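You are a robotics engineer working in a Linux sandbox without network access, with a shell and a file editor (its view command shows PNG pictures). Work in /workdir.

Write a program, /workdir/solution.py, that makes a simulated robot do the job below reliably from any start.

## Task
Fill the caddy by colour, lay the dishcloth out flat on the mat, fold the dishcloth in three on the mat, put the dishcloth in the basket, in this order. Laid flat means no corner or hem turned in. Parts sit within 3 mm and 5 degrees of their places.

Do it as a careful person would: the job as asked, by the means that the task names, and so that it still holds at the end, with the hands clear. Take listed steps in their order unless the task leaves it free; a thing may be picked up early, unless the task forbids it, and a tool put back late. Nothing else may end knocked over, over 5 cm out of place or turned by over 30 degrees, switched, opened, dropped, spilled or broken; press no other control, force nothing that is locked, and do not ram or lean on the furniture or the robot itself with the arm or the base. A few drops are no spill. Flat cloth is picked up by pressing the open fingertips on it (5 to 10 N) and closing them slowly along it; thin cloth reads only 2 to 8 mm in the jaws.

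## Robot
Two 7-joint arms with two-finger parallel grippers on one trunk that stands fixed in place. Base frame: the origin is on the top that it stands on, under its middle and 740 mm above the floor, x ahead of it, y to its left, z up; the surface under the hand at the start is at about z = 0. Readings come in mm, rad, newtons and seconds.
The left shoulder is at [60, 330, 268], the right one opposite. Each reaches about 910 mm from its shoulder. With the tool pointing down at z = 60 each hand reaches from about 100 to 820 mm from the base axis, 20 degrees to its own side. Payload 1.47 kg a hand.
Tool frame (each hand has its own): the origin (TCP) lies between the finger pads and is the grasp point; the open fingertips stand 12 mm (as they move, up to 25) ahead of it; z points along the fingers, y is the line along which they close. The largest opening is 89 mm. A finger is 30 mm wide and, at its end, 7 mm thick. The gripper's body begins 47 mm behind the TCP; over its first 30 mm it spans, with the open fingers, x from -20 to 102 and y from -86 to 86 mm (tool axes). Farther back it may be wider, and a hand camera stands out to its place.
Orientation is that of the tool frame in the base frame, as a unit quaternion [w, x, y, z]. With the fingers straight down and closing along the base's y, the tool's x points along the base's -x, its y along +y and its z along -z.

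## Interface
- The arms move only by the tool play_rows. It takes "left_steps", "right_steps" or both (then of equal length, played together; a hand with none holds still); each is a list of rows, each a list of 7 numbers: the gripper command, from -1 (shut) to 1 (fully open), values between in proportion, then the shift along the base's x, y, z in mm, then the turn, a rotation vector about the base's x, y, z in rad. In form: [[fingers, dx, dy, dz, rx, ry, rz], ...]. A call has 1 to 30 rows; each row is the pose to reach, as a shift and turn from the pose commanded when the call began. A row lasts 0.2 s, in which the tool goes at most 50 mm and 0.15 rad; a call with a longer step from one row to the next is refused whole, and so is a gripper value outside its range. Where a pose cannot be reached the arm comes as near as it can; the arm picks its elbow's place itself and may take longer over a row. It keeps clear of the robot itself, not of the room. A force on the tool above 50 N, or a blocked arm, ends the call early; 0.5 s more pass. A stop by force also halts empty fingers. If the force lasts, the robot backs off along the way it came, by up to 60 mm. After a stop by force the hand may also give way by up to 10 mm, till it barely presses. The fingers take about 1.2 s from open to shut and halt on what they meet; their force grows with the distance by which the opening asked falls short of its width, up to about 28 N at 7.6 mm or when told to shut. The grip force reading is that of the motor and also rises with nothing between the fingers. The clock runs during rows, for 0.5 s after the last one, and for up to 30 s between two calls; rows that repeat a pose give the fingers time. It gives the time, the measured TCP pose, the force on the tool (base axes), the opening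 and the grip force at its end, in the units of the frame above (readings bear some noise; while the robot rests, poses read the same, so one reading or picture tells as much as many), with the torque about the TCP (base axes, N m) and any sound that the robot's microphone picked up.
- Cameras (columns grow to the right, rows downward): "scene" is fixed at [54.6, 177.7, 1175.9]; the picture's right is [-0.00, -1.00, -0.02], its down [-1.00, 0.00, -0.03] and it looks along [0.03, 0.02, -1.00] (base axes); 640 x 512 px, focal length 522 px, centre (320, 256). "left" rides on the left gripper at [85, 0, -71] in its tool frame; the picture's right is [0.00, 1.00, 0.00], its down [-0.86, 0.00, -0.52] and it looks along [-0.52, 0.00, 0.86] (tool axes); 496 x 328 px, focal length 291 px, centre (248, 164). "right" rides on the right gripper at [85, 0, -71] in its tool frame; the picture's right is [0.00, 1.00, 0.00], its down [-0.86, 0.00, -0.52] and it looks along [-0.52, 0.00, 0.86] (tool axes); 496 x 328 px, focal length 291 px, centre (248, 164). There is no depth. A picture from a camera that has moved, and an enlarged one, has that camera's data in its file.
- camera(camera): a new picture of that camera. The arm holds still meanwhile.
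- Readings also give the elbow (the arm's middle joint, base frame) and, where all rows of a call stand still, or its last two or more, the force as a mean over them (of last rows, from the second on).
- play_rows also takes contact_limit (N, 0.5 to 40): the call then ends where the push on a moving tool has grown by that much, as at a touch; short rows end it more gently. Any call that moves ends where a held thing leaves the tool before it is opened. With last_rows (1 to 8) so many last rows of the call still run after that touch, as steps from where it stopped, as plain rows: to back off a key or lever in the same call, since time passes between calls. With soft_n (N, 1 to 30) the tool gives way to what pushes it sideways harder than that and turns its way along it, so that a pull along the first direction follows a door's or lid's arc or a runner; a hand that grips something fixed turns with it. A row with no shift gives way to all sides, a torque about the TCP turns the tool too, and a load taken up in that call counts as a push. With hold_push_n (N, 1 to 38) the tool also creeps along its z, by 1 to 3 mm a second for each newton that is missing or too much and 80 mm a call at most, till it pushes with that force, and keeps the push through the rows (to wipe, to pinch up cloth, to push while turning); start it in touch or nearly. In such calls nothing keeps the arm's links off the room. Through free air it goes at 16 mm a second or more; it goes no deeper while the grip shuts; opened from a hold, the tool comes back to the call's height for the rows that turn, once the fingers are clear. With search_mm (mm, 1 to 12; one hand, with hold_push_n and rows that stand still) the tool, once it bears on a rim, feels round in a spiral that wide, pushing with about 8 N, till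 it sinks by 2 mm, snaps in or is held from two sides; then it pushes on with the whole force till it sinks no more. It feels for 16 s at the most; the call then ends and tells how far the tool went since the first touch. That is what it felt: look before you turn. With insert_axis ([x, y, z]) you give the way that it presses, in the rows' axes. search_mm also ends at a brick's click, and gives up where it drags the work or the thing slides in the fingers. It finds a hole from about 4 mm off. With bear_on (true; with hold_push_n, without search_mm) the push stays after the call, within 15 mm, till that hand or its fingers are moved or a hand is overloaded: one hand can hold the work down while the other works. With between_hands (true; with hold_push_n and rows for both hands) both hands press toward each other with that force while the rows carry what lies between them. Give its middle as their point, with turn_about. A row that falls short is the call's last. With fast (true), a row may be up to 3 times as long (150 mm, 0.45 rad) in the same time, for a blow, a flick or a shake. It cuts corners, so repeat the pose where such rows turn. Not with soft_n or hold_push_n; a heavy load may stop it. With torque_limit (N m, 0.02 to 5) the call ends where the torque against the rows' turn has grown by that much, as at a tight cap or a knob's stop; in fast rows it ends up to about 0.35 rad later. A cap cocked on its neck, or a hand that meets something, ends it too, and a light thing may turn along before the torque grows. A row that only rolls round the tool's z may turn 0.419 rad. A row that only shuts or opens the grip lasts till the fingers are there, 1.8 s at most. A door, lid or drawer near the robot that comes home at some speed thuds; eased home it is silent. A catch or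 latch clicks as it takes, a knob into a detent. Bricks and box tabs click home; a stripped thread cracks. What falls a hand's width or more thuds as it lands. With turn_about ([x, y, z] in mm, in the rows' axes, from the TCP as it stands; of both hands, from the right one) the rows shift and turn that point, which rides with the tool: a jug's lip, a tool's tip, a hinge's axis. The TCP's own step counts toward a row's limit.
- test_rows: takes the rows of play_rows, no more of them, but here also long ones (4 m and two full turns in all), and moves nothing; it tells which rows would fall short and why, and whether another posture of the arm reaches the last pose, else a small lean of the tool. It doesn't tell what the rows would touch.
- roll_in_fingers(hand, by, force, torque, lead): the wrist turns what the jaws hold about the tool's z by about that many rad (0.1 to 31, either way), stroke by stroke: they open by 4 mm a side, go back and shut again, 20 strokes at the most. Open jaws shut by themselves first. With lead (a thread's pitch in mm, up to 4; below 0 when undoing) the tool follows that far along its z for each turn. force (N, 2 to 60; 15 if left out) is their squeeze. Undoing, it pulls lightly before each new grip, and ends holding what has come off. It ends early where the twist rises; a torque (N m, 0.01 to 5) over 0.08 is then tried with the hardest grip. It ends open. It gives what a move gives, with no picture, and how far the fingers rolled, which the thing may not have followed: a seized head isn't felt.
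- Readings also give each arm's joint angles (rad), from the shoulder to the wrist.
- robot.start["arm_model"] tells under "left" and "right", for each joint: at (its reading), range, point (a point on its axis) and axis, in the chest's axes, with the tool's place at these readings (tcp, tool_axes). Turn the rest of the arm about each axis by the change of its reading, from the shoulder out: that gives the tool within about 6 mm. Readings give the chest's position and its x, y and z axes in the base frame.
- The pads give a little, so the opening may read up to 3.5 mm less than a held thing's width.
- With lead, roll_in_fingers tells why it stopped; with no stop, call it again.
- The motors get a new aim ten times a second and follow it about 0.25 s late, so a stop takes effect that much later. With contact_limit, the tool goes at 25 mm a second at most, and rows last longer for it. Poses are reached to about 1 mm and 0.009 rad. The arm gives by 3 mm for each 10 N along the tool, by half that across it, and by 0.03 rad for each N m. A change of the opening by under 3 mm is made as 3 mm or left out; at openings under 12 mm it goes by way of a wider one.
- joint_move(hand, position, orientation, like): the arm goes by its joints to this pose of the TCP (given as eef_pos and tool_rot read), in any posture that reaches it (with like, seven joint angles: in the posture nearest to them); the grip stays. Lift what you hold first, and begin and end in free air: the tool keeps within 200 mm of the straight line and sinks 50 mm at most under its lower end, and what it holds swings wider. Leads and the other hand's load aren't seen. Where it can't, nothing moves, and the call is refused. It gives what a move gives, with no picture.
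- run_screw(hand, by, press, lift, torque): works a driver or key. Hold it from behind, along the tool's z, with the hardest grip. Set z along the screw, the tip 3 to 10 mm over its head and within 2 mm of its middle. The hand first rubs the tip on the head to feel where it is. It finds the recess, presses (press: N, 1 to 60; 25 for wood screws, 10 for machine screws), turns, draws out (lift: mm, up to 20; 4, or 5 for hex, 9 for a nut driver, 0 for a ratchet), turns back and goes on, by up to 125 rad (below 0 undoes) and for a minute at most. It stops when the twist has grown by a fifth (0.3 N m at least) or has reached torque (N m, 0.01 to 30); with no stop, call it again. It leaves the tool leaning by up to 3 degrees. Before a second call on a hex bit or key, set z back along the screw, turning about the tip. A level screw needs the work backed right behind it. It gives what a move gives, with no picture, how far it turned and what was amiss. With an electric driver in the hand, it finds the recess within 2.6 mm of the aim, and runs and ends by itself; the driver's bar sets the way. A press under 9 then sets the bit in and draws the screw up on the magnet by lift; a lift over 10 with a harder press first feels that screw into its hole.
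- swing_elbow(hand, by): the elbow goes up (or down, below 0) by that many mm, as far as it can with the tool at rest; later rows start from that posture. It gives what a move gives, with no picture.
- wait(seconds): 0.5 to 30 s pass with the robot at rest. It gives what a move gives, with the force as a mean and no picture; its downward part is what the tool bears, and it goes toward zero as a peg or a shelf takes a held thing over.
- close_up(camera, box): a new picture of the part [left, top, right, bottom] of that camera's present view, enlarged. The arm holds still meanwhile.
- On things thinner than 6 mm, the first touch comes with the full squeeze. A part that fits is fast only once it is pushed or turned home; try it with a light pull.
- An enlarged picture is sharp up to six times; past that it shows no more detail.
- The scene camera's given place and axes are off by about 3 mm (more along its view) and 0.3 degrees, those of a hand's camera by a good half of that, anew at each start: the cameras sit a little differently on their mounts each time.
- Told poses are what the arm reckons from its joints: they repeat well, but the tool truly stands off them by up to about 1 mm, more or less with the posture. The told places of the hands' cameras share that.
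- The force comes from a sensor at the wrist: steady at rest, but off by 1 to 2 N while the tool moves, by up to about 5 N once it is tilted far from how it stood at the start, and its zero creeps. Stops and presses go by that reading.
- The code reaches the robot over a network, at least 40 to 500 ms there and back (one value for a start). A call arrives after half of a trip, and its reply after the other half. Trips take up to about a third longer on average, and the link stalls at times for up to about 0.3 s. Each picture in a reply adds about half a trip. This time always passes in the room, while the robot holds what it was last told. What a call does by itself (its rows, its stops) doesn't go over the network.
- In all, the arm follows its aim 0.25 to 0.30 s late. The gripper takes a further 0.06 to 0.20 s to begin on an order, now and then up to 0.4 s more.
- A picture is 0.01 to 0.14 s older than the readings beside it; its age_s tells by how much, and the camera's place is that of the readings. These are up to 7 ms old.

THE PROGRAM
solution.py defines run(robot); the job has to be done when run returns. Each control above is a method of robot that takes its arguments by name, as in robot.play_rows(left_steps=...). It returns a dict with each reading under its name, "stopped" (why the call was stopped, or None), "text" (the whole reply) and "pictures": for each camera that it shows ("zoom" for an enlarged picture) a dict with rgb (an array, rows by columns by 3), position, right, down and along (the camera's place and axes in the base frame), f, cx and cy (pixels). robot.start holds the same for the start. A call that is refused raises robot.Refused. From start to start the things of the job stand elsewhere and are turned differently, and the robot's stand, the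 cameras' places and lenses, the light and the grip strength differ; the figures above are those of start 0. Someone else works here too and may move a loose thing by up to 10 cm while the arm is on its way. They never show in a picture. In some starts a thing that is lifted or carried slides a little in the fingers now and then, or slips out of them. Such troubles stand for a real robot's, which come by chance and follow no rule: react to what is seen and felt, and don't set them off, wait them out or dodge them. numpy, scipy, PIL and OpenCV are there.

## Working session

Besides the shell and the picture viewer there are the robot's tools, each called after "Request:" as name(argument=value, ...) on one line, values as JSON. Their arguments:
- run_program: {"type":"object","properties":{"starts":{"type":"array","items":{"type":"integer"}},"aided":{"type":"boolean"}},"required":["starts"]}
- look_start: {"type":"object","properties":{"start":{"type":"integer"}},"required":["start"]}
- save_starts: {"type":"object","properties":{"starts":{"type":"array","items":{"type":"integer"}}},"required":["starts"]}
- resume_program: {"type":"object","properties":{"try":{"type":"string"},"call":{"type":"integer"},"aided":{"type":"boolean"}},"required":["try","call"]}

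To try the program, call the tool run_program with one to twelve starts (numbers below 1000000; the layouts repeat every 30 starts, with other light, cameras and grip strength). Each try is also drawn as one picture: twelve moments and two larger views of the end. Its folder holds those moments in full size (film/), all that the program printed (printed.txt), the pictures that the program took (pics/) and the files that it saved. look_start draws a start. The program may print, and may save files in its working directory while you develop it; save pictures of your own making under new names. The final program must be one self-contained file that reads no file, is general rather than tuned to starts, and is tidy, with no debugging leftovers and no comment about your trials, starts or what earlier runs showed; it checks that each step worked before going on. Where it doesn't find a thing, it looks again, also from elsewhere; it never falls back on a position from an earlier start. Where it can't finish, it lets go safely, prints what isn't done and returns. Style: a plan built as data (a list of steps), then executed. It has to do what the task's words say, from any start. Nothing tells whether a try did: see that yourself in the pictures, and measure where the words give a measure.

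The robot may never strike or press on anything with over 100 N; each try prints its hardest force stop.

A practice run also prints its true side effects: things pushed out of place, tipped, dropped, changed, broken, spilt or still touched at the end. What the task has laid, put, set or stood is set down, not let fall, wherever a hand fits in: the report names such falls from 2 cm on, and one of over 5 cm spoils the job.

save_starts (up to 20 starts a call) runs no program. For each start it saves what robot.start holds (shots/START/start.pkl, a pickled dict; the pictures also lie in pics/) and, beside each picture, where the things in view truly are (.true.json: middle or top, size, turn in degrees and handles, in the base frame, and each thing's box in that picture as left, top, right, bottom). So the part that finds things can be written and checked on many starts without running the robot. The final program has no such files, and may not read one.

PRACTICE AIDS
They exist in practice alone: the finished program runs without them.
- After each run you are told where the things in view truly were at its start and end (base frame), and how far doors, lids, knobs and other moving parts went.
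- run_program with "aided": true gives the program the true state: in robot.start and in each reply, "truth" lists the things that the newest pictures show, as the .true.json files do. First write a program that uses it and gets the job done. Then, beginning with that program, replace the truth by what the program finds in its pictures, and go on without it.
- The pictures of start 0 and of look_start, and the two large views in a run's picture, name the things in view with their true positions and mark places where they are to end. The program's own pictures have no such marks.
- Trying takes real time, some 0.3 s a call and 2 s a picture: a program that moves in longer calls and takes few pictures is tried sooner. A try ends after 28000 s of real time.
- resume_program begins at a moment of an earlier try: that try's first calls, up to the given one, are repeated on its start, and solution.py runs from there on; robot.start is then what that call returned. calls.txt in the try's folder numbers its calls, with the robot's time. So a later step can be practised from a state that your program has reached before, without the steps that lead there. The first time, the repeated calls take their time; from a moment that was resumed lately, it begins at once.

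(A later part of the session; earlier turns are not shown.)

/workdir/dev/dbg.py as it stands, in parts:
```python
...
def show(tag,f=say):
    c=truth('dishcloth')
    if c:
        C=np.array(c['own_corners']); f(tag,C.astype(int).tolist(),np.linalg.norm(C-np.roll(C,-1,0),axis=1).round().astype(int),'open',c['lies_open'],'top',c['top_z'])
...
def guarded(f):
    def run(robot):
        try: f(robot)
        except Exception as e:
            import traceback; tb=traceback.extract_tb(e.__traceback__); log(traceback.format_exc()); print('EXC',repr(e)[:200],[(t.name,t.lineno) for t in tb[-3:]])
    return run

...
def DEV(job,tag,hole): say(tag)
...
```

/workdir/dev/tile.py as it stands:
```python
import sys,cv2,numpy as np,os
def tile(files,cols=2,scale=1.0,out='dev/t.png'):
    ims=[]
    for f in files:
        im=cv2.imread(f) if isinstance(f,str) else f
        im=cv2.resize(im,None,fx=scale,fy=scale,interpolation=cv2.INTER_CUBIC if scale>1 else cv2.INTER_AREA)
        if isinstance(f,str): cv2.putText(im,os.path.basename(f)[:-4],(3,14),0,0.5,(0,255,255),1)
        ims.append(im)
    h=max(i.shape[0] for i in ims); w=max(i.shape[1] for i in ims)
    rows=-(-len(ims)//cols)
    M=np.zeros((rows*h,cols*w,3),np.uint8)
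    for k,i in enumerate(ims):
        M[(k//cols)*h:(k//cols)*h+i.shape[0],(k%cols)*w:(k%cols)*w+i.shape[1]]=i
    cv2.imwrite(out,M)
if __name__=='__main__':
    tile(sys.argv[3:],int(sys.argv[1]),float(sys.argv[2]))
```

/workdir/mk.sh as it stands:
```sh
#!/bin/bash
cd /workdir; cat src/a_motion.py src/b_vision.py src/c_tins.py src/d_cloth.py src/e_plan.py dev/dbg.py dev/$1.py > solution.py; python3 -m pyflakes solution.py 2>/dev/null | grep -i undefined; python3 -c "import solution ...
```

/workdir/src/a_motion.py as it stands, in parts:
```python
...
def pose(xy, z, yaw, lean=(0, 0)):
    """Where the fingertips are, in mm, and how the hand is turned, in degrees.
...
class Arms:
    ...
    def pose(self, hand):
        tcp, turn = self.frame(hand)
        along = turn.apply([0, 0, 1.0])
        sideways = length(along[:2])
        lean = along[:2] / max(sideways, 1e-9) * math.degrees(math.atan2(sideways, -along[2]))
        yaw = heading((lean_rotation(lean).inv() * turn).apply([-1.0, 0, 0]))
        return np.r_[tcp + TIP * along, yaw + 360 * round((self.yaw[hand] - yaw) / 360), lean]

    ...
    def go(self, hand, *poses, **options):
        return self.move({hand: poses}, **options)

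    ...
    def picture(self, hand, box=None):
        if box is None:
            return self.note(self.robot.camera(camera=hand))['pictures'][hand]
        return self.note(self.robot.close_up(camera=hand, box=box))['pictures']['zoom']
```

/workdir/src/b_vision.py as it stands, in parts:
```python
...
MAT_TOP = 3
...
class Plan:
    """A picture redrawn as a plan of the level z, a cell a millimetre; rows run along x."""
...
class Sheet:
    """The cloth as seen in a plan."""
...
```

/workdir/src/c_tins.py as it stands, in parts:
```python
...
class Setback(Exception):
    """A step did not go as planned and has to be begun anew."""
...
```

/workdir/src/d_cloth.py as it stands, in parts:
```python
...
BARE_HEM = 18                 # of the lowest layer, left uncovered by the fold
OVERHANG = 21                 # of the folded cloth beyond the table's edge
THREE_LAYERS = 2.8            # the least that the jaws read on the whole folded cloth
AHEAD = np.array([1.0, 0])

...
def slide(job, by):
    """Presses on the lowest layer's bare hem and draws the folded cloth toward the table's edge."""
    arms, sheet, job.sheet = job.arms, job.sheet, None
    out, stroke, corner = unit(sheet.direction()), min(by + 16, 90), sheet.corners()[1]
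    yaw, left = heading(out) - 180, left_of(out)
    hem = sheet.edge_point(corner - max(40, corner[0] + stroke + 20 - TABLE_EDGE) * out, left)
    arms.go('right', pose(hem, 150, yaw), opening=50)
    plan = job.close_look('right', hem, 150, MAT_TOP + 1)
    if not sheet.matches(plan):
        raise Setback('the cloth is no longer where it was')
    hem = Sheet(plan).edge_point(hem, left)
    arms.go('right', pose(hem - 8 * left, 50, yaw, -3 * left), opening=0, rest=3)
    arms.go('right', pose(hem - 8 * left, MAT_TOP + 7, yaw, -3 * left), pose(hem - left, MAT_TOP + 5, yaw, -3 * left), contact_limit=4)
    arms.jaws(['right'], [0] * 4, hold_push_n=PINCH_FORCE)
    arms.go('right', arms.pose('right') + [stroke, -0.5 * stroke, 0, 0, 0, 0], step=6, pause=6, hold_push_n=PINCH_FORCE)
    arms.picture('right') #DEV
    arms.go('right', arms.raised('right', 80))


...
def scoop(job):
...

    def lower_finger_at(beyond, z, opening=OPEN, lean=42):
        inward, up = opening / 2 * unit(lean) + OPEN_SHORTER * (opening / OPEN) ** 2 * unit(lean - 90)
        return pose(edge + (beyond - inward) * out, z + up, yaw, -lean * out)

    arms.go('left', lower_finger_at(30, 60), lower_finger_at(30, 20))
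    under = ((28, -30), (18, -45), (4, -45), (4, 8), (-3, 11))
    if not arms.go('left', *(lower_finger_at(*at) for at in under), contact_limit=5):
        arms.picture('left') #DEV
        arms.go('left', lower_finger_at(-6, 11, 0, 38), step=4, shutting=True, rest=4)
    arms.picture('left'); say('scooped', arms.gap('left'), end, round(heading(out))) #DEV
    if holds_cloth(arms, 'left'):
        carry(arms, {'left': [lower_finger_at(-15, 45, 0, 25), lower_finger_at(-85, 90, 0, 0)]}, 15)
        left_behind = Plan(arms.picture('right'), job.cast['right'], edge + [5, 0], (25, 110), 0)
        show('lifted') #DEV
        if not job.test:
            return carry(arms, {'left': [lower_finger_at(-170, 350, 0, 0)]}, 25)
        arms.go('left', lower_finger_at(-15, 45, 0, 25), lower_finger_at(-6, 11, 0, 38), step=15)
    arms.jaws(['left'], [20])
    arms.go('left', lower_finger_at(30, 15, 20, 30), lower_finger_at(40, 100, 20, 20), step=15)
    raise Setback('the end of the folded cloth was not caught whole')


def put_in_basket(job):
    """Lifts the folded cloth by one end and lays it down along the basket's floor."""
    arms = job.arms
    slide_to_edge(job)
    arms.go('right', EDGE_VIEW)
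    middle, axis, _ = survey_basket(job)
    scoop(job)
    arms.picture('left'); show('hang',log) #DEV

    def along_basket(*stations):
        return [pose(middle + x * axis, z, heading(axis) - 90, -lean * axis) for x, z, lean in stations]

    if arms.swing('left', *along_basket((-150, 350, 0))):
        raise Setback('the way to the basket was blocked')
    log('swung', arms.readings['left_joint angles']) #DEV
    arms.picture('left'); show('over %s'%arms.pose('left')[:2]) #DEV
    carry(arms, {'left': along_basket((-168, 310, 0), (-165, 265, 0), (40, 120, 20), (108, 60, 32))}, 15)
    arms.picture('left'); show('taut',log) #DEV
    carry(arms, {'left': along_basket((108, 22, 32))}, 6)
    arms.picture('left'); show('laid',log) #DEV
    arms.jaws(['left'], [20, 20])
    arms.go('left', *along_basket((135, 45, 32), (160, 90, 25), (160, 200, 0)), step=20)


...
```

View /workdir/dev/t.png

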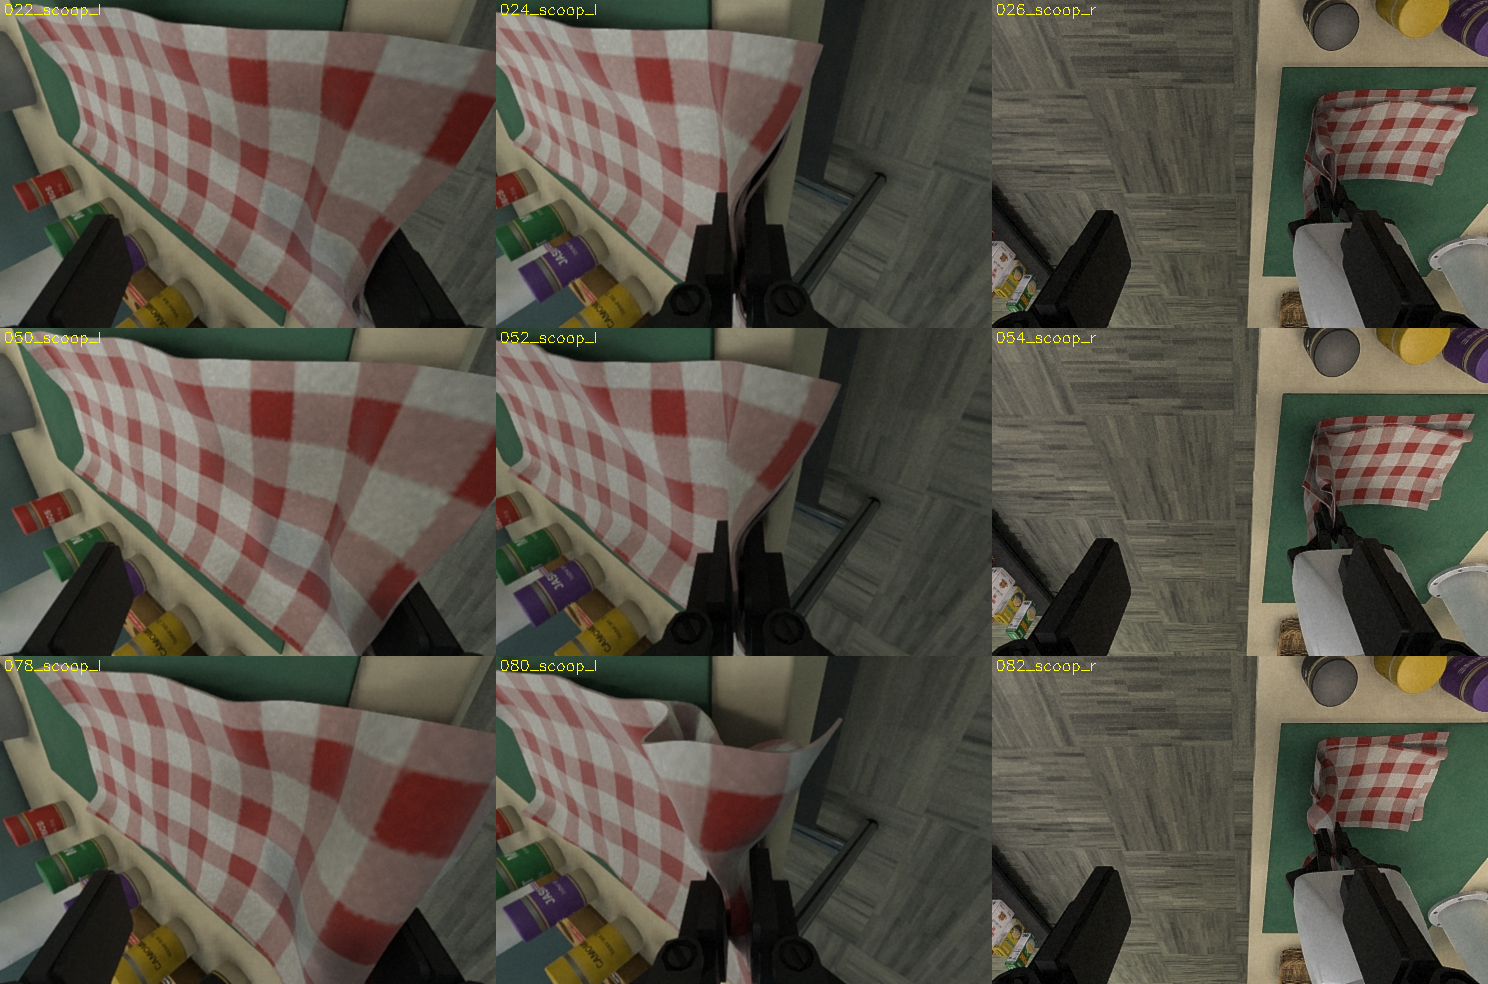

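```bash
cd /workdir && R=runs/046_start2 && python3 dev/tile.py 3 1 $R/*slide_r.png; grep -E "right" $R/log.txt | grep -E "^ (9|10|11|  9|36|37|38|39|65|66|67) " | cut -c1-120
```

```text
 10 183.8 jaws right [ 408.3    2.2    3.9 -176.6    0.1   -3.2] F [-2.4 -2.1  8.4] gap 0.0 {'hold_push_n': 7}
 11 190.0 move right [ 478.7  -31.3    3.7 -176.6   -0.4   -2.9] F [-4.3  2.5  5.9] gap 0.0 q 0.56 0.47 0.08 2.02 -0.12 
 36 250.8 move right [ 454.9  -37.1   50.1 -176.4    0.2   -3.1] F [-0.3  0.9 -0.6] gap 0.0 q 0.47 0.32 0.20 2.11 -0.15 
 37 253.6 move right [ 455.3  -30.8    8.2 -175.9    0.3   -3. ] F [-0.3  0.7 -0.5] gap 0.0 q 0.52 0.42 0.14 2.11 -0.17 
 38 255.2 jaws right [ 455.5  -31.     4.  -175.9    0.2   -3.1] F [-5.2 -3.  10.4] gap 0.0 {'hold_push_n': 7}
 39 258.8 move right [ 477.4  -41.     2.5 -175.8   -0.1   -2.8] F [-6.8  2.8  7.2] gap 0.0 q 0.49 0.46 0.13 2.06 -0.16 
 65 322.3 move right [ 449.6  -31.6    7.6 -175.6    0.1   -3.2] F [-0.4  0.8 -0.4] gap 0.0 q 0.45 0.41 0.23 2.12 -0.22 
 66 323.9 jaws right [ 450.   -31.5    3.9 -175.6    0.1   -3.2] F [-4.1 -2.4  8.5] gap 0.0 {'hold_push_n': 7}
 67 327.8 move right [ 479.3  -43.3    3.8 -175.3   -0.1   -2.9] F [-5.8  3.1  7.5] gap 0.0 q 0.41 0.46 0.21 2.05 -0.22 
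```

View /workdir/dev/t.png

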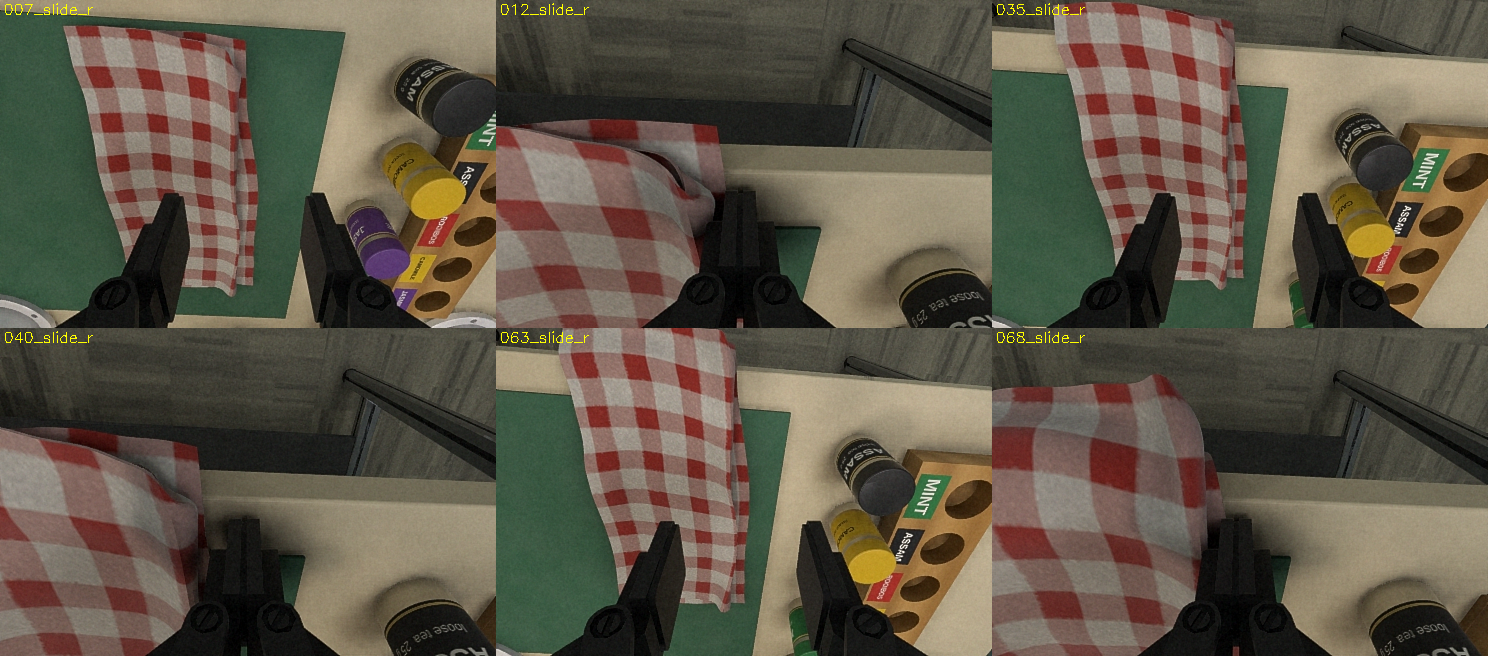

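```bash
cd /workdir && python3 - <<'E'
s=open('src/d_cloth.py').read()
s=s.replace("pose(hem - left, MAT_TOP + 5, yaw, -3 * left), contact_limit=4)","pose(hem + 3 * left, MAT_TOP + 5, yaw, -3 * left),\n            contact_limit=4)").replace("pose(hem - 8 * left,","pose(hem - 6 * left,")
s=s.replace("-0.5 * stroke","-0.45 * stroke").replace("OVERHANG = 21 ","OVERHANG = 24 ").replace("min(by + 16, 90)","min(by + 14, 90)")
s=s.replace("""        left_behind = Plan(arms.picture('right'), job.cast['right'], edge + [5, 0], (25, 110), 0)
        show('lifted') #DEV
        if not job.test:
""","""        left_behind = Sheet(Plan(arms.picture('right'), job.cast['right'], edge - [10, 0], (22, 110), 0))
        show('lifted', log) #DEV
        if not left_behind.area:
""")
s=s.replace("""    raise Setback('the end of the folded cloth was not caught whole')""","""    job.overhang += 8
    raise Setback('the end of the folded cloth was not caught whole')""")
s=s.replace("THREE_LAYERS = 2.8            # the least that the jaws read on the whole folded cloth\n","")
s=s.replace("        arms.picture('left') #DEV\n        arms.go('left', lower_finger_at(-6","        arms.go('left', lower_finger_at(-6")
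s=s.replace("    arms.picture('left'); show('hang',log) #DEV\n","").replace("show('over %s'%arms.pose('left')[:2])","show('over %s'%arms.pose('left')[:2],log)")
open('src/d_cloth.py','w').write(s)
E
cat > dev/x5.py <<'E'
PLAN=[PLAN[0],PLAN[2]._replace(tries=7),PLAN[3]._replace(tries=2),PLAN[4]._replace(tries=2)]
run=guarded(run)
E
cat > dev/x8.py <<'E'
PLAN=[PLAN[0],PLAN[1],PLAN[2]._replace(tries=7),PLAN[3]._replace(tries=2),PLAN[4]._replace(tries=2)]
run=guarded(run)
E
./mk.sh x8
```

```text
(no output)
```

Request:
run_program(starts=[1,3,5,12], aided=true)

```text
start 1: the program ran to its end; ended at 801 s after 360 calls; force stops 0; side effects: none; picture: runs/047_start1/film.png
truly, at the start (base frame, mm): mint tin middle [225.0, -135.0, 36.0], turned 129.0 degrees; assam tin middle [433.0, -124.0, 36.0], turned 53.0 degrees; rooibos tin middle [91.0, -122.0, 36.0], turned 154.0 degrees; camomile tin middle [355.0, -127.0, 36.0], turned 84.0 degrees; jasmine tin middle [290.0, -114.0, 36.0], turned 96.0 degrees; dishcloth middle [280.0, 585.0, 23.0], its own corners [[148.0, 512.0, 9.0], [396.0, 528.0, 13.0], [411.0, 660.0, 9.0], [159.0, 660.0, 9.0]], 32% lying open; mat top [280.0, 180.0, 3.0], turned 90.0 degrees; cloth basket top [254.0, 589.0, 8.0], turned 87.0 degrees; basket middle [254.0, 589.0, 21.0], turned 87.0 degrees; tea caddy middle [295.0, -225.0, 14.0], turned 90.0 degrees
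truly, at the end (base frame, mm): mint tin middle [412.0, -237.0, 42.0], turned 130.0 degrees; assam tin middle [352.0, -237.0, 42.0], turned 54.0 degrees; rooibos tin middle [296.0, -237.0, 42.0], turned 155.0 degrees; camomile tin middle [237.0, -237.0, 42.0], turned 84.0 degrees; jasmine tin middle [179.0, -237.0, 42.0], turned 96.0 degrees; dishcloth middle [272.0, 154.0, 10.0], its own corners [[393.0, -62.0, 4.0], [375.0, 352.0, 11.0], [160.0, 348.0, 12.0], [193.0, -38.0, 4.0]], 77% lying open; mat top [280.0, 180.0, 3.0], turned 90.0 degrees; basket middle [255.0, 578.0, 21.0], turned 87.0 degrees
60.1  -2.1   1.9]
122 STOP stopped in row 19 (left hand): the arm was blocked (upper arm on something outside); the commanded pose is now
Setback: the cloth slipped out of the fingers or the way was blocked
130 ([49, 133, 158, 290, 342, 402, 1228], 0.39) [[394, 305, 4], [319, -55, 4], [363, 134, 22], [452, 366, 4]] [368 195 249  84] open 0.4 top 36.0
153 ([44, 163, 219, 237, 353, 436, 1250], 0.55) [[387, 233, 5], [170, -77, 4], [379, 38, 4], [174, 383, 7]] [378 239 401 261] open 0.56 top 31.0
177 ([122, 170, 248, 121, 390, 417, 924], 0.61) [[263, 436, 5], [412, 67, 5], [204, -64, 11], [304, 316, 5]] [398 246 393 127] open 0.63 top 32.0
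201 ([285, 290, 300, 401, 410, 418, 560], 0.95) [[153, 359, 16], [175, -46, 19], [453, -58, 4], [434, 359, 4]] [406 279 417 281] open 0.96 top 19.0
Done: lay the dishcloth out flat
219 ([297, 308, 311, 148, 158, 165, 853], 0.38) [[173, 132, 11], [171, -27, 19], [448, -43, 4], [458, 106, 8]] [159 278 149 286] open 0.39 top 27.0
Done: fold the dishcloth in three
230 ([283, 292, 295, 151, 154, 160, 849], 0.36) [[210, 96, 11], [226, -63, 19], [475, -57, 1], [492, 93, 5]] [160 250 151 282] open 0.38 top 24.0
241 ([266, 276, 280, 151, 154, 160, 617], 0.34) [[223, 84, 11], [243, -74, 19], [493, -61, 1], [505, 89, 2]] [159 251 150 282] open 0.38 top 24.0
250 scooped 3.2 [522.    7.2] 0
264 B ([289, 308, 311, 132, 140, 148, 656], 0.33) [[100, 600, 19], [120, 488, 59], [392, 510, 9], [372, 657, 18]] [121 277 149 278] open 0.35 top 69.0
270 B ([290, 307, 313, 133, 140, 148, 700], 0.33) [[100, 600, 19], [120, 488, 59], [392, 510, 9], [372, 657, 18]] [121 277 149 278] open 0.35 top 69.0
283 ([117, 202, 275, 47, 211, 294, 1135], 0.45) [[131, 245, 33], [191, 321, 4], [377, 100, 13], [266, -9, 4]] [101 289 156 289] open 0.45 top 36.0
300 missed left 0.0 [ 480.3  176.4   19.  -266.6   -0.2   -0. ]
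309 missed left 0.0 [ 472.3  173.5   19.6 -266.4    0.2    0. ]
318 missed left 0.0 [ 465.3  172.4   18.7 -267.7    0.2   -0.3]
327 missed left 0.0 [ 457.6  170.9   20.  -268.7   -0.1   -0.1]
Setback: a corner of the cloth could not be pinched
337 ([56, 99, 118, 247, 289, 316, 1212], 0.24) [[388, 38, 4], [444, 104, 29], [333, 253, 20], [355, -65, 4]] [ 90 186 319 108] open 0.26 top 57.0
360 ([224, 252, 262, 356, 376, 407, 1351], 0.75) [[393, -62, 4], [375, 352, 11], [160, 348, 12], [193, -38, 4]] [414 215 387 201] open 0.77 top 47.0
Not done: lay the dishcloth out flat
Not done: fold the dishcloth in three
Not done: put the dishcloth in the basket

start 3: the program ran to its end; ended at 428 s after 207 calls; force stops 0; side effects: none; picture: runs/047_start3/film.png
truly, at the start (base frame, mm): mint tin middle [222.0, -125.0, 36.0], turned 125.0 degrees; assam tin middle [451.0, -119.0, 36.0], turned 44.0 degrees; rooibos tin middle [102.0, -137.0, 36.0], turned 159.0 degrees; camomile tin middle [365.0, -124.0, 36.0], turned 72.0 degrees; jasmine tin middle [294.0, -116.0, 36.0], turned 90.0 degrees; dishcloth middle [298.0, 605.0, 23.0], its own corners [[174.0, 520.0, 9.0], [419.0, 561.0, 13.0], [421.0, 694.0, 9.0], [170.0, 668.0, 9.0]], 32% lying open; mat top [280.0, 180.0, 3.0], turned 90.0 degrees; cloth basket top [271.0, 607.0, 8.0], turned 93.0 degrees; basket middle [271.0, 607.0, 21.0], turned 93.0 degrees; tea caddy middle [295.0, -225.0, 14.0], turned 90.0 degrees
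truly, at the end (base frame, mm): mint tin middle [421.0, -233.0, 42.0], turned 126.0 degrees; assam tin middle [364.0, -232.0, 42.0], turned 45.0 degrees; rooibos tin middle [305.0, -236.0, 42.0], turned 160.0 degrees; camomile tin middle [245.0, -235.0, 42.0], turned 74.0 degrees; jasmine tin middle [188.0, -236.0, 42.0], turned 86.0 degrees; dishcloth middle [266.0, 591.0, 16.0], its own corners [[401.0, 696.0, 10.0], [414.0, 548.0, 15.0], [170.0, 519.0, 31.0], [125.0, 628.0, 19.0]], 33% lying open; mat top [280.0, 180.0, 3.0], turned 90.0 degrees; cloth basket top [271.0, 607.0, 8.0], turned 93.0 degrees; tea caddy middle [304.0, -222.0, 14.0], turned 91.0 degrees; basket middle [271.0, 607.0, 21.0], turned 93.0 degrees
Done: find the mat
88 searched
Done: fill the caddy by colour
131 ([88, 184, 205, 240, 408, 416, 1951], 0.58) [[207, 347, 6], [191, -54, 6], [373, 68, 4], [272, 398, 4]] [401 219 345  83] open 0.58 top 44.0
155 ([288, 297, 300, 412, 414, 420, 710], 0.98) [[451, 390, 4], [455, -29, 10], [179, -45, 21], [163, 366, 16]] [419 277 411 289] open 1.0 top 21.0
Done: lay the dishcloth out flat
173 ([298, 303, 309, 138, 145, 157, 707], 0.35) [[458, 135, 19], [449, -12, 10], [158, -19, 9], [171, 114, 31]] [148 291 135 288] open 0.37 top 33.0
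Done: fold the dishcloth in three
184 ([271, 278, 281, 135, 147, 156, 531], 0.32) [[511, 115, 0], [515, -34, -3], [225, -57, 9], [229, 77, 29]] [149 291 136 286] open 0.37 top 33.0
193 scooped 3.6 [521.9  36. ] 4
207 B ([290, 292, 297, 115, 142, 146, 702], 0.31) [[401, 696, 10], [414, 548, 15], [170, 519, 31], [125, 628, 19]] [149 246 119 284] open 0.33 top 54.0
Done: put the dishcloth in the basket

start 5: the program ran to its end; ended at 783 s after 372 calls; force stops 0; side effects: none; picture: runs/047_start5/film.png
truly, at the start (base frame, mm): mint tin middle [222.0, -122.0, 36.0], turned 128.0 degrees; assam tin middle [435.0, -123.0, 36.0], turned 44.0 degrees; rooibos tin middle [113.0, -135.0, 36.0], turned 165.0 degrees; camomile tin middle [361.0, -123.0, 36.0], turned 69.0 degrees; jasmine tin middle [288.0, -120.0, 36.0], turned 89.0 degrees; dishcloth middle [225.0, 587.0, 23.0], its own corners [[100.0, 503.0, 9.0], [345.0, 540.0, 13.0], [349.0, 674.0, 9.0], [98.0, 652.0, 9.0]], 32% lying open; mat top [280.0, 180.0, 3.0], turned 90.0 degrees; cloth basket top [198.0, 589.0, 8.0], turned 92.0 degrees; basket middle [198.0, 589.0, 21.0], turned 92.0 degrees; tea caddy middle [295.0, -225.0, 14.0], turned 90.0 degrees
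truly, at the end (base frame, mm): mint tin middle [412.0, -238.0, 42.0], turned 129.0 degrees; assam tin middle [353.0, -238.0, 42.0], turned 45.0 degrees; camomile tin middle [238.0, -237.0, 42.0], turned 69.0 degrees; jasmine tin middle [180.0, -238.0, 42.0], turned 90.0 degrees; dishcloth middle [372.0, 7.0, 6.0], its own corners [[228.0, 65.0, 37.0], [230.0, -66.0, 13.0], [514.0, -62.0, -10.0], [505.0, 86.0, 4.0]], 37% lying open; mat top [280.0, 180.0, 3.0], turned 90.0 degrees; cloth basket top [198.0, 588.0, 8.0], turned 92.0 degrees; basket middle [198.0, 588.0, 21.0], turned 92.0 degrees
50, 675], 0.36) [[445, 134, 23], [457, -11, 6], [166, -35, 10], [164, 93, 28]] [146 292 129 284] open 0.38 top 28.0
Done: fold the dishcloth in three
185 ([270, 277, 281, 144, 147, 152, 710], 0.32) [[511, 107, 11], [518, -39, -26], [246, -81, 8], [233, 46, 27]] [151 277 129 285] open 0.37 top 27.0
194 scooped 3.5 [522.7  29.7] 7
208 B ([260, 301, 304, 108, 139, 146, 735], 0.31) [[324, 683, 9], [355, 541, 10], [75, 489, 51], [59, 589, 22]] [145 288 105 281] open 0.33 top 51.0
214 B ([260, 301, 305, 107, 139, 146, 758], 0.31) [[324, 683, 9], [355, 541, 10], [75, 489, 51], [59, 589, 22]] [145 288 105 281] open 0.33 top 51.0
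222 WALL left 3 [240.6 156.7  73.6 -57.7  -5.8   5.7]
222 STOP stopped in row 19 (left hand): the arm was blocked (upper arm on something outside); the commanded pose is now
Setback: the cloth slipped out of the fingers or the way was blocked
230 ([44, 100, 137, 242, 337, 390, 1635], 0.28) [[261, 20, 4], [364, 204, 4], [429, 314, 4], [451, 184, 20]] [211 128 133 251] open 0.29 top 39.0
244 missed left 0.3 [ 430.3  298.7   19.8 -186.1   -0.3   -0.1]
Setback: the cloth slipped out of the fingers or the way was blocked
264 ([60, 119, 151, 210, 295, 336, 1388], 0.29) [[387, 109, 12], [303, -31, 4], [422, 4, 4], [387, 285, 4]] [163 124 283 176] open 0.3 top 65.0
287 ([222, 228, 239, 388, 401, 416, 768], 0.73) [[401, 358, 4], [386, -53, 16], [252, -32, 5], [189, 346, 31]] [411 136 384 214] open 0.75 top 34.0
310 ([289, 296, 301, 408, 416, 419, 610], 0.98) [[165, 366, 18], [164, -42, 13], [452, -56, 4], [447, 361, 4]] [408 288 417 282] open 1.0 top 19.0
Done: lay the dishcloth out flat
328 ([302, 311, 316, 141, 147, 154, 672], 0.36) [[174, 116, 37], [157, -14, 11], [446, -39, 4], [454, 107, 8]] [134 290 146 282] open 0.37 top 37.0
Done: fold the dishcloth in three
339 ([298, 308, 313, 139, 146, 152, 838], 0.35) [[198, 92, 37], [192, -39, 13], [482, -50, 1], [475, 98, 8]] [133 290 148 279] open 0.37 top 37.0
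350 ([281, 286, 289, 137, 143, 152, 673], 0.33) [[223, 70, 37], [223, -61, 13], [511, -60, -4], [499, 87, 6]] [133 289 148 278] open 0.36 top 37.0
361 ([281, 286, 288, 137, 144, 152, 637], 0.33) [[223, 70, 37], [223, -61, 13], [511, -60, -4], [499, 87, 6]] [133 289 148 278] open 0.36 top 37.0
372 ([276, 281, 283, 137, 145, 151, 696], 0.32) [[228, 65, 37], [230, -66, 13], [514, -62, -10], [505, 86, 4]] [133 285 149 280] open 0.37 top 37.0
Setback: the folded cloth does not come to the edge of the table
Not done: put the dishcloth in the basket

start 12: the program ran to its end; ended at 613 s after 268 calls; force stops 0; side effects: none; picture: runs/047_start12/film.png
truly, at the start (base frame, mm): mint tin middle [222.0, -116.0, 36.0], turned 128.0 degrees; assam tin middle [433.0, -128.0, 36.0], turned 52.0 degrees; rooibos tin middle [121.0, -127.0, 36.0], turned 158.0 degrees; camomile tin middle [363.0, -128.0, 36.0], turned 76.0 degrees; jasmine tin middle [288.0, -135.0, 36.0], turned 96.0 degrees; dishcloth middle [200.0, 603.0, 23.0], its own corners [[88.0, 502.0, 9.0], [326.0, 573.0, 13.0], [311.0, 706.0, 9.0], [65.0, 649.0, 9.0]], 32% lying open; mat top [280.0, 180.0, 3.0], turned 90.0 degrees; cloth basket top [173.0, 601.0, 8.0], turned 100.0 degrees; basket middle [173.0, 601.0, 21.0], turned 100.0 degrees; tea caddy middle [295.0, -225.0, 14.0], turned 90.0 degrees
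truly, at the end (base frame, mm): mint tin middle [410.0, -237.0, 42.0], turned 128.0 degrees; assam tin middle [352.0, -238.0, 42.0], turned 52.0 degrees; rooibos tin middle [296.0, -238.0, 42.0], turned 158.0 degrees; camomile tin middle [236.0, -237.0, 42.0], turned 77.0 degrees; jasmine tin middle [179.0, -238.0, 42.0], turned 97.0 degrees; dishcloth middle [337.0, 173.0, 7.0], its own corners [[397.0, 331.0, 8.0], [157.0, 300.0, 7.0], [171.0, 14.0, 20.0], [394.0, 88.0, 4.0]], 77% lying open; mat top [280.0, 180.0, 3.0], turned 90.0 degrees; cloth basket top [173.0, 599.0, 8.0], turned 100.0 degrees; basket middle [173.0, 599.0, 21.0], turned 100.0 degrees
Done: find the mat
Done: fill the caddy by colour
127 ([83, 169, 196, 279, 410, 417, 1698], 0.54) [[160, 346, 5], [179, -68, 6], [325, 114, 4], [230, 406, 5]] [414 233 307  92] open 0.55 top 42.0
153 ([86, 273, 350, 51, 274, 288, 985], 0.64) [[182, 332, 7], [486, 120, 4], [361, -123, 1], [325, 88, 6]] [371 273 214 283] open 0.68 top 36.0
176 ([299, 318, 328, 283, 291, 300, 1009], 0.73) [[357, 296, 4], [166, 298, 17], [171, 14, 19], [406, 111, 4]] [191 284 255 191] open 0.75 top 27.0
199 ([289, 297, 303, 286, 295, 309, 781], 0.7) [[249, 309, 6], [429, 313, 12], [466, 25, 4], [254, 30, 6]] [180 290 212 279] open 0.73 top 26.0
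222 ([302, 315, 321, 285, 295, 305, 963], 0.74) [[379, 313, 4], [175, 297, 19], [169, 13, 20], [393, 76, 4]] [205 284 233 237] open 0.75 top 25.0
245 ([297, 303, 308, 286, 298, 314, 782], 0.72) [[278, 306, 4], [467, 289, 11], [470, -2, 4], [264, 38, 6]] [190 291 210 268] open 0.74 top 25.0
268 ([311, 325, 331, 287, 295, 302, 1048], 0.76) [[397, 331, 8], [157, 300, 7], [171, 14, 20], [394, 88, 4]] [242 287 236 243] open 0.77 top 29.0
Not done: lay the dishcloth out flat
Not done: fold the dishcloth in three
Not done: put the dishcloth in the basket
```

```bash
cd /workdir && COLS=4 python3 dev/tp1.py runs/047_start12/*survey_mat_r.pkl; cat dev/tp1.py | head -30; grep -E "pairs|span|corner " runs/047_start12/log.txt | cut -c1-220
```

```text
7
import pickle,glob,time,sys,os
sys.path.insert(0,'dev'); from tile import tile
exec(open('src/a_motion.py').read()); exec(open('src/b_vision.py').read())
np.set_printoptions(precision=0,suppress=True,linewidth=220)
ims=[]
for f in sys.argv[1:]:
    p,t=pickle.load(open(f,'rb')); c=colour_cast(p)
    plan=Plan(p,c,(300,180),(280,380),5); S=Sheet(plan); m=S.mask
    if S.area<0.1: continue
    a,b=S.extents()
    flat=S.area>0.93 and a.min()>279 and b.min()>395 and S.bluntness()<750
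    if (flat or abs(S.area-0.355)<0.025 and a.min()>280) and not os.environ.get('ALL'): continue
    pair=S.spreading_corners()
    px=lambda q:tuple(int(v) for v in project(p,np.r_[q[:2],5]))
    im=p['rgb'][...,::-1].copy()
    for k in S.tips(): cv2.circle(im,px(k.point),3,(255,255,0),-1); cv2.putText(im,'%d'%k.angle,px(k.point+12*k.outward),0,0.35,(255,255,255),1)
    if t:
        for q in [x for x in t if x['name']=='dishcloth'][0]['own_corners']: cv2.circle(im,px(q),6,(255,0,255),1)
    if pair: cv2.line(im,px(pair[0].point),px(pair[1].point),(0,255,255),2)
    im=im[:,100:360].copy(); cv2.putText(im,f[5:8]+' '+f.split('/')[1][9:]+' '+f.split('/')[2][:3]+' '+str([q[0] for q in S.costs[:3]]),(3,14),0,0.42,(0,255,255),1)
    cv2.putText(im,'%.2f %d %d %d'%(S.area,a.min(),b.min(),S.bluntness()),(3,320),0,0.42,(255,0,0),1); ims.append(im)
tile(ims,int(os.environ.get("COLS",7)),1.0 if len(ims)<22 else 0.85); print(len(ims))
116 207.8 corner [324. 572.] [327. 573.]
127 242.8 pairs [(46, array([324., 111.]), array([230., 404.])), (53, array([160., -66.]), array([324., 111.])), (88, array([324., 111.]), array([130., 347.]))]
129 246.3 corner [324. 111.] [317. 226.]
131 248.4 corner [317. 226.] [318. 224.]
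139 269.1 corner [388.5 257.7] [371. 212.]
147 291.0 span 338.6642886916444
153 310.3 pairs [(24, array([ 360., -116.]), array([478., 120.])), (88, array([ 360., -116.]), array([173., 331.])), (95, array([ 360., -116.]), array([166., 301.]))]
155 313.7 corner [ 360. -116.] [ 360. -120.]
162 331.9 corner [478. 120.] [479. 125.]
170 351.8 span 256.2939684726265
176 369.1 pairs [(44, array([470.,  40.]), array([456., 311.])), (63, array([170.,  12.]), array([470.,  40.])), (114, array([170.,  12.]), array([456., 311.]))]
178 372.4 corner [470.  40.] [468.  33.]
185 393.4 corner [456. 311.] [457. 313.]
193 412.0 span 254.25880979460425
199 429.6 pairs [(32, array([462.,  29.]), array([425., 311.])), (43, array([184.,   0.]), array([462.,  29.])), (56, array([462.,  29.]), array([406., 319.]))]
201 433.0 corner [462.  29.] [466.  24.]
208 449.6 corner [425. 311.] [429. 316.]
216 472.7 span 266.71716776633383
222 490.1 pairs [(27, array([470.,  30.]), array([467., 312.])), (45, array([164.,  14.]), array([470.,  30.])), (109, array([164.,  14.]), array([467., 312.]))]
224 493.4 corner [470.  30.] [472.  27.]
231 510.4 corner [467. 312.] [474. 311.]
239 530.0 span 259.17052080363703
245 547.2 pairs [(27, array([464.,   1.]), array([464., 286.])), (35, array([169.,   8.]), array([464.,   1.])), (44, array([464.,   1.]), array([446., 298.]))]
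247 550.5 corner [464.   1.] [467.  -4.]
254 571.7 corner [464. 286.] [467. 290.]
262 594.5 span 266.86513868546746
```

View /workdir/dev/t.png

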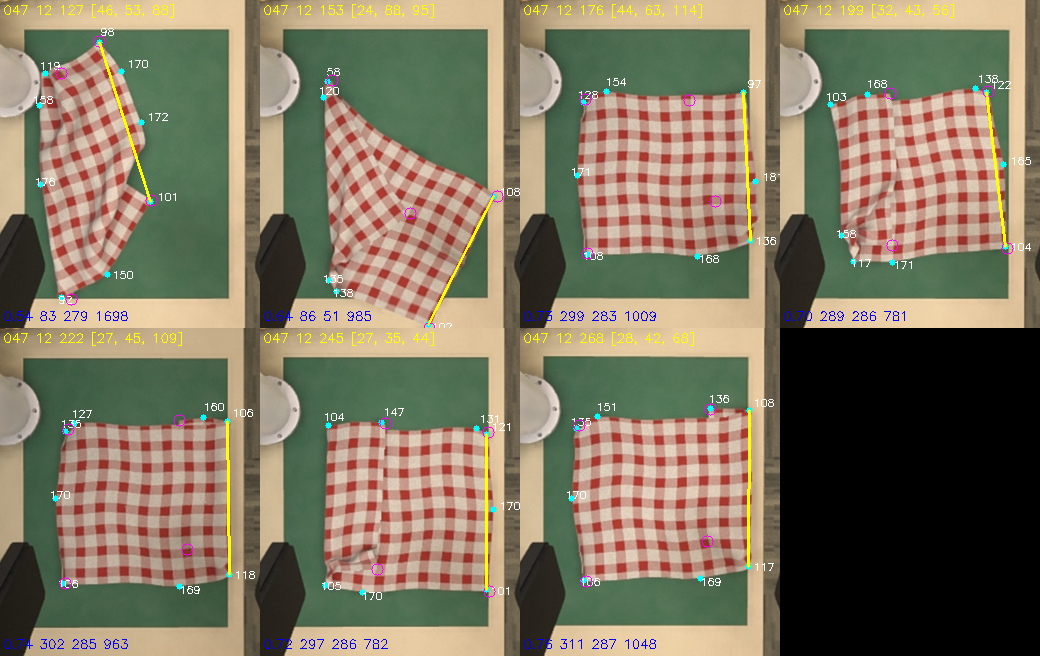

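```bash
cd /workdir && grep -E "left|WALL|STOP" runs/047_start1/log.txt | awk '$1>=104 && $1<=124' | cut -c1-190; echo; grep -E "left|WALL|STOP" runs/047_start5/log.txt | awk '$1>=195 && $1<=223' | cut -c1-190; echo;  grep -E "left|WALL|STOP" runs/047_start3/log.txt | awk '$1>=112 && $1<=128' | cut -c1-190
```

```text
104 173.6 move left [ 415.7 -236.5   62.3 -179.2   -0.     0.1] F [ 0.1  0.  -0.5] gap 39.2 q -1.62 -1.06 2.22 1.16 0.81 1.28 0.66
105 176.0 STOP stopped in row 1 (left hand): the force on the tool changed by as much as was asked; the commanded pose now li
105 176.0 move left [ 416.1 -235.8   32.5 -179.7    0.3   -0.2] F [-0.1  0.1  0.6] gap 39.2 q -1.62 -1.08 2.26 1.20 0.82 1.20 0.64
106 177.5 jaws left [ 415.4 -236.1   32.1 -179.5    0.2   -0.2] F [ 0.2 -0.1 -0.1] gap 56.0 
107 178.7 move left [ 415.7 -236.   120.  -179.7    0.3   -0.2] F [ 0.   0.  -0.7] gap 56.0 q -1.63 -0.99 2.19 1.11 0.77 1.37 0.68
109 184.1 move left [ 279.9 -136.7  414.  -269.7    0.2  -31.1] F [ 0.4 -0.6  0.5] gap 88.8 q -1.03 0.45 2.28 1.91 -0.18 1.02 -0.30
113 196.4 move left [253.  589.7 394.2   0.2 -31.2  -0.4] F [-0.4 -0.9 -0.3] gap 88.8 q -2.64 0.24 2.18 1.64 -0.47 2.13 2.59
115 200.5 move left [371.3 542.3 149.9  -2.6  -0.1   0.3] F [0.1 0.  0.2] gap 45.6 q -2.62 0.50 2.10 2.43 -0.51 1.04 2.91
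117 202.0 move left [376.6 536.2  65.7  -3.    0.1  -0.1] F [ 0.3 -0.3  0. ] gap 45.6 q -2.37 0.29 1.77 2.54 -0.45 0.71 2.84
118 204.7 move left [377.6 537.4  18.9  -2.4   0.2  -0. ] F [ 0.2 -0.1  0.3] gap 45.6 q -1.80 0.21 1.18 2.57 -0.39 0.52 2.80
119 206.2 jaws left [377.7 537.1  11.3  -2.1   0.2  -0. ] F [0.4 0.2 0.6] gap 46.0 {'hold_push_n': 7}
120 215.0 jaws left [379.3 537.7  10.6  -2.1  -0.2   0.2] F [-0.3 -1.3  8.2] gap 3.2 {'hold_push_n': 7}
121 216.6 move left [377.6 536.7  25.9  -2.1  -0.2   0.1] F [0.1 0.  0. ] gap 3.2 q -1.83 0.16 1.22 2.57 -0.30 0.54 2.75
122 222.3 WALL left 16 [253.9 140.4  71.9 -60.1  -2.1   1.9]
122 222.3 STOP stopped in row 19 (left hand): the arm was blocked (upper arm on something outside); the commanded pose is now
122 222.3 move left [253.9 140.4  71.9 -60.1  -2.1   1.9] F [ 0.1  0.2 -0.2] gap 3.2 q -0.23 -0.79 1.08 2.80 0.81 1.03 2.24

195 381.4 move left [418.6  17.3  89.8 -83.1  -0.    0.2] F [-0.4  0.2  0.1] gap 3.2 q 0.34 0.19 0.39 2.17 -0.10 0.80 2.48
197 384.7 move left [333.5   7.2 349.6 -83.1  -0.3   0.2] F [-0.7  0.1 -0.6] gap 3.2 q 0.37 -0.19 0.44 1.80 0.08 1.52 2.49
201 397.6 move left [304.1 597.4  60.2 -87.5 -31.7  -1.4] F [-0.9  0.  -0.2] gap 3.2 q -1.30 0.34 0.70 2.16 -0.51 1.28 1.33
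203 400.5 move left [305.6 597.   23.6 -87.6 -31.6  -1.2] F [0.7 0.6 4.5] gap 3.2 q -1.26 0.43 0.65 2.16 -0.57 1.22 1.39
205 403.1 jaws left [305.9 597.2  24.4 -87.6 -31.8  -1.3] F [-0.9 -0.3 -0.1] gap 20.3 
206 405.9 move left [353.5 598.2 197.8 -87.4  -0.1  -0.1] F [-0.8  0.1 -0.2] gap 20.3 q -1.42 -0.29 0.63 2.29 0.19 1.09 0.72
207 409.4 move left [253.2 590.5 393.9  -0.1 -30.7   0.1] F [-0.6  0.2  0.2] gap 88.8 q -1.81 -0.29 0.98 1.68 -0.19 1.96 2.20
209 415.0 move left [ 380.4  560.   219.2 -139.9    0.1    0.3] F [-0.5 -0.1 -0.1] gap 88.8 q -1.22 -0.31 0.55 2.27 0.17 1.15 -0.07
213 430.5 move left [253.  590.3 394.9   0.  -30.9   0.2] F [-0.4  0.2 -0.2] gap 88.8 q -1.81 -0.28 0.97 1.68 -0.20 1.97 2.20
215 433.0 move left [328.2 560.8 150.2   2.4  -0.2  -0.5] F [-0.1 -0.1  0. ] gap 46.1 q -1.59 -0.47 0.83 2.51 0.41 1.02 2.14
217 434.4 move left [337.4 553.8  65.7   2.4   0.2   0.1] F [-0.8 -0.2  0.1] gap 46.1 q -1.66 -0.24 1.01 2.63 0.34 0.67 2.25
218 436.9 move left [338.1 553.9  18.7   2.4  -0.1  -0.1] F [-0.9  0.1 -0.1] gap 46.1 q -1.79 0.03 1.11 2.65 -0.06 0.47 2.55
219 438.4 jaws left [338.4 554.4   9.7   2.6  -0.1   0.1] F [-1.5 -0.3  4.3] gap 46.4 {'hold_push_n': 7}
220 446.7 jaws left [340.  555.4  11.3   2.2  -0.    0.3] F [-0.4 -0.2  6.6] gap 4.8 {'hold_push_n': 7}
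221 448.1 move left [338.2 553.5  26.8   2.2  -0.1   0.3] F [-1.   0.  -0.3] gap 2.9 q -1.78 -0.04 1.12 2.66 0.05 0.50 2.47
222 452.8 WALL left 3 [240.6 156.7  73.6 -57.7  -5.8   5.7]
222 452.8 STOP stopped in row 19 (left hand): the arm was blocked (upper arm on something outside); the commanded pose is now
222 452.8 move left [240.6 156.7  73.6 -57.7  -5.8   5.7] F [-0.9  0.3 -0.2] gap 2.9 q -0.32 -0.89 1.13 2.77 0.82 1.19 2.24

113 191.7 move left [ 279.5 -136.9  414.8 -269.6    0.2  -30.9] F [-0.5  0.2  0.2] gap 88.8 q 0.47 -0.28 0.45 1.88 0.49 1.10 -0.77
117 203.7 move left [253.  589.8 394.3  -0.2 -31.4   0.2] F [-0.1 -0.4 -0.5] gap 88.8 q -0.71 -0.13 0.07 1.66 -0.35 2.04 2.41
119 206.8 move left [397.5 575.  150.4   3.3  -0.3  -0. ] F [ 0.   0.5 -0.2] gap 45.6 q -0.66 -0.11 0.03 2.32 0.00 0.94 2.57
121 208.2 move left [404.9 570.6  65.4   2.9   0.1   0.1] F [ 0.6  0.2 -0.3] gap 45.6 q -0.64 0.06 0.04 2.41 -0.01 0.67 2.58
122 210.8 move left [404.  571.1  18.7   2.9   0.2   0.2] F [-0.2  0.4 -0.1] gap 45.6 q -0.64 0.18 0.02 2.44 -0.01 0.52 2.59
123 212.2 jaws left [404.5 571.6   8.6   2.7   0.3   0.4] F [0.5 0.8 2.7] gap 45.6 {'hold_push_n': 7}
124 217.7 jaws left [405.6 572.6  10.5   3.2   0.1   0.3] F [-0.6  0.2  7.2] gap 2.3 {'hold_push_n': 7}
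125 219.2 move left [403.5 571.4  25.6   3.1   0.3  -0.2] F [0.4 0.2 0. ] gap 2.3 q -0.63 0.16 0.02 2.43 0.01 0.55 2.58
126 225.3 move left [193.5 -60.2   7.6 -80.    0.    0. ] F [0.1 0.8 0.1] gap 2.3 q 1.00 0.20 0.23 2.46 -0.09 0.49 3.05
127 226.9 jaws left [193.6 -60.2   7.8 -80.1   0.5   0.2] F [ 0.   0.3 -0.3] gap 29.6 
128 228.2 move left [193.6 -59.5  87.7 -80.1   0.1  -0.1] F [-0.4  0.5 -0.2] gap 29.6 q 0.99 -0.01 0.26 2.42 0.01 0.73 2.98
```

```bash
cd /workdir && COLS=7 python3 dev/tp1.py runs/047_start1/*survey_mat_r.pkl runs/047_start5/*survey_mat_r.pkl runs/047_start3/*survey_mat_r.pkl
```

```text
17
```

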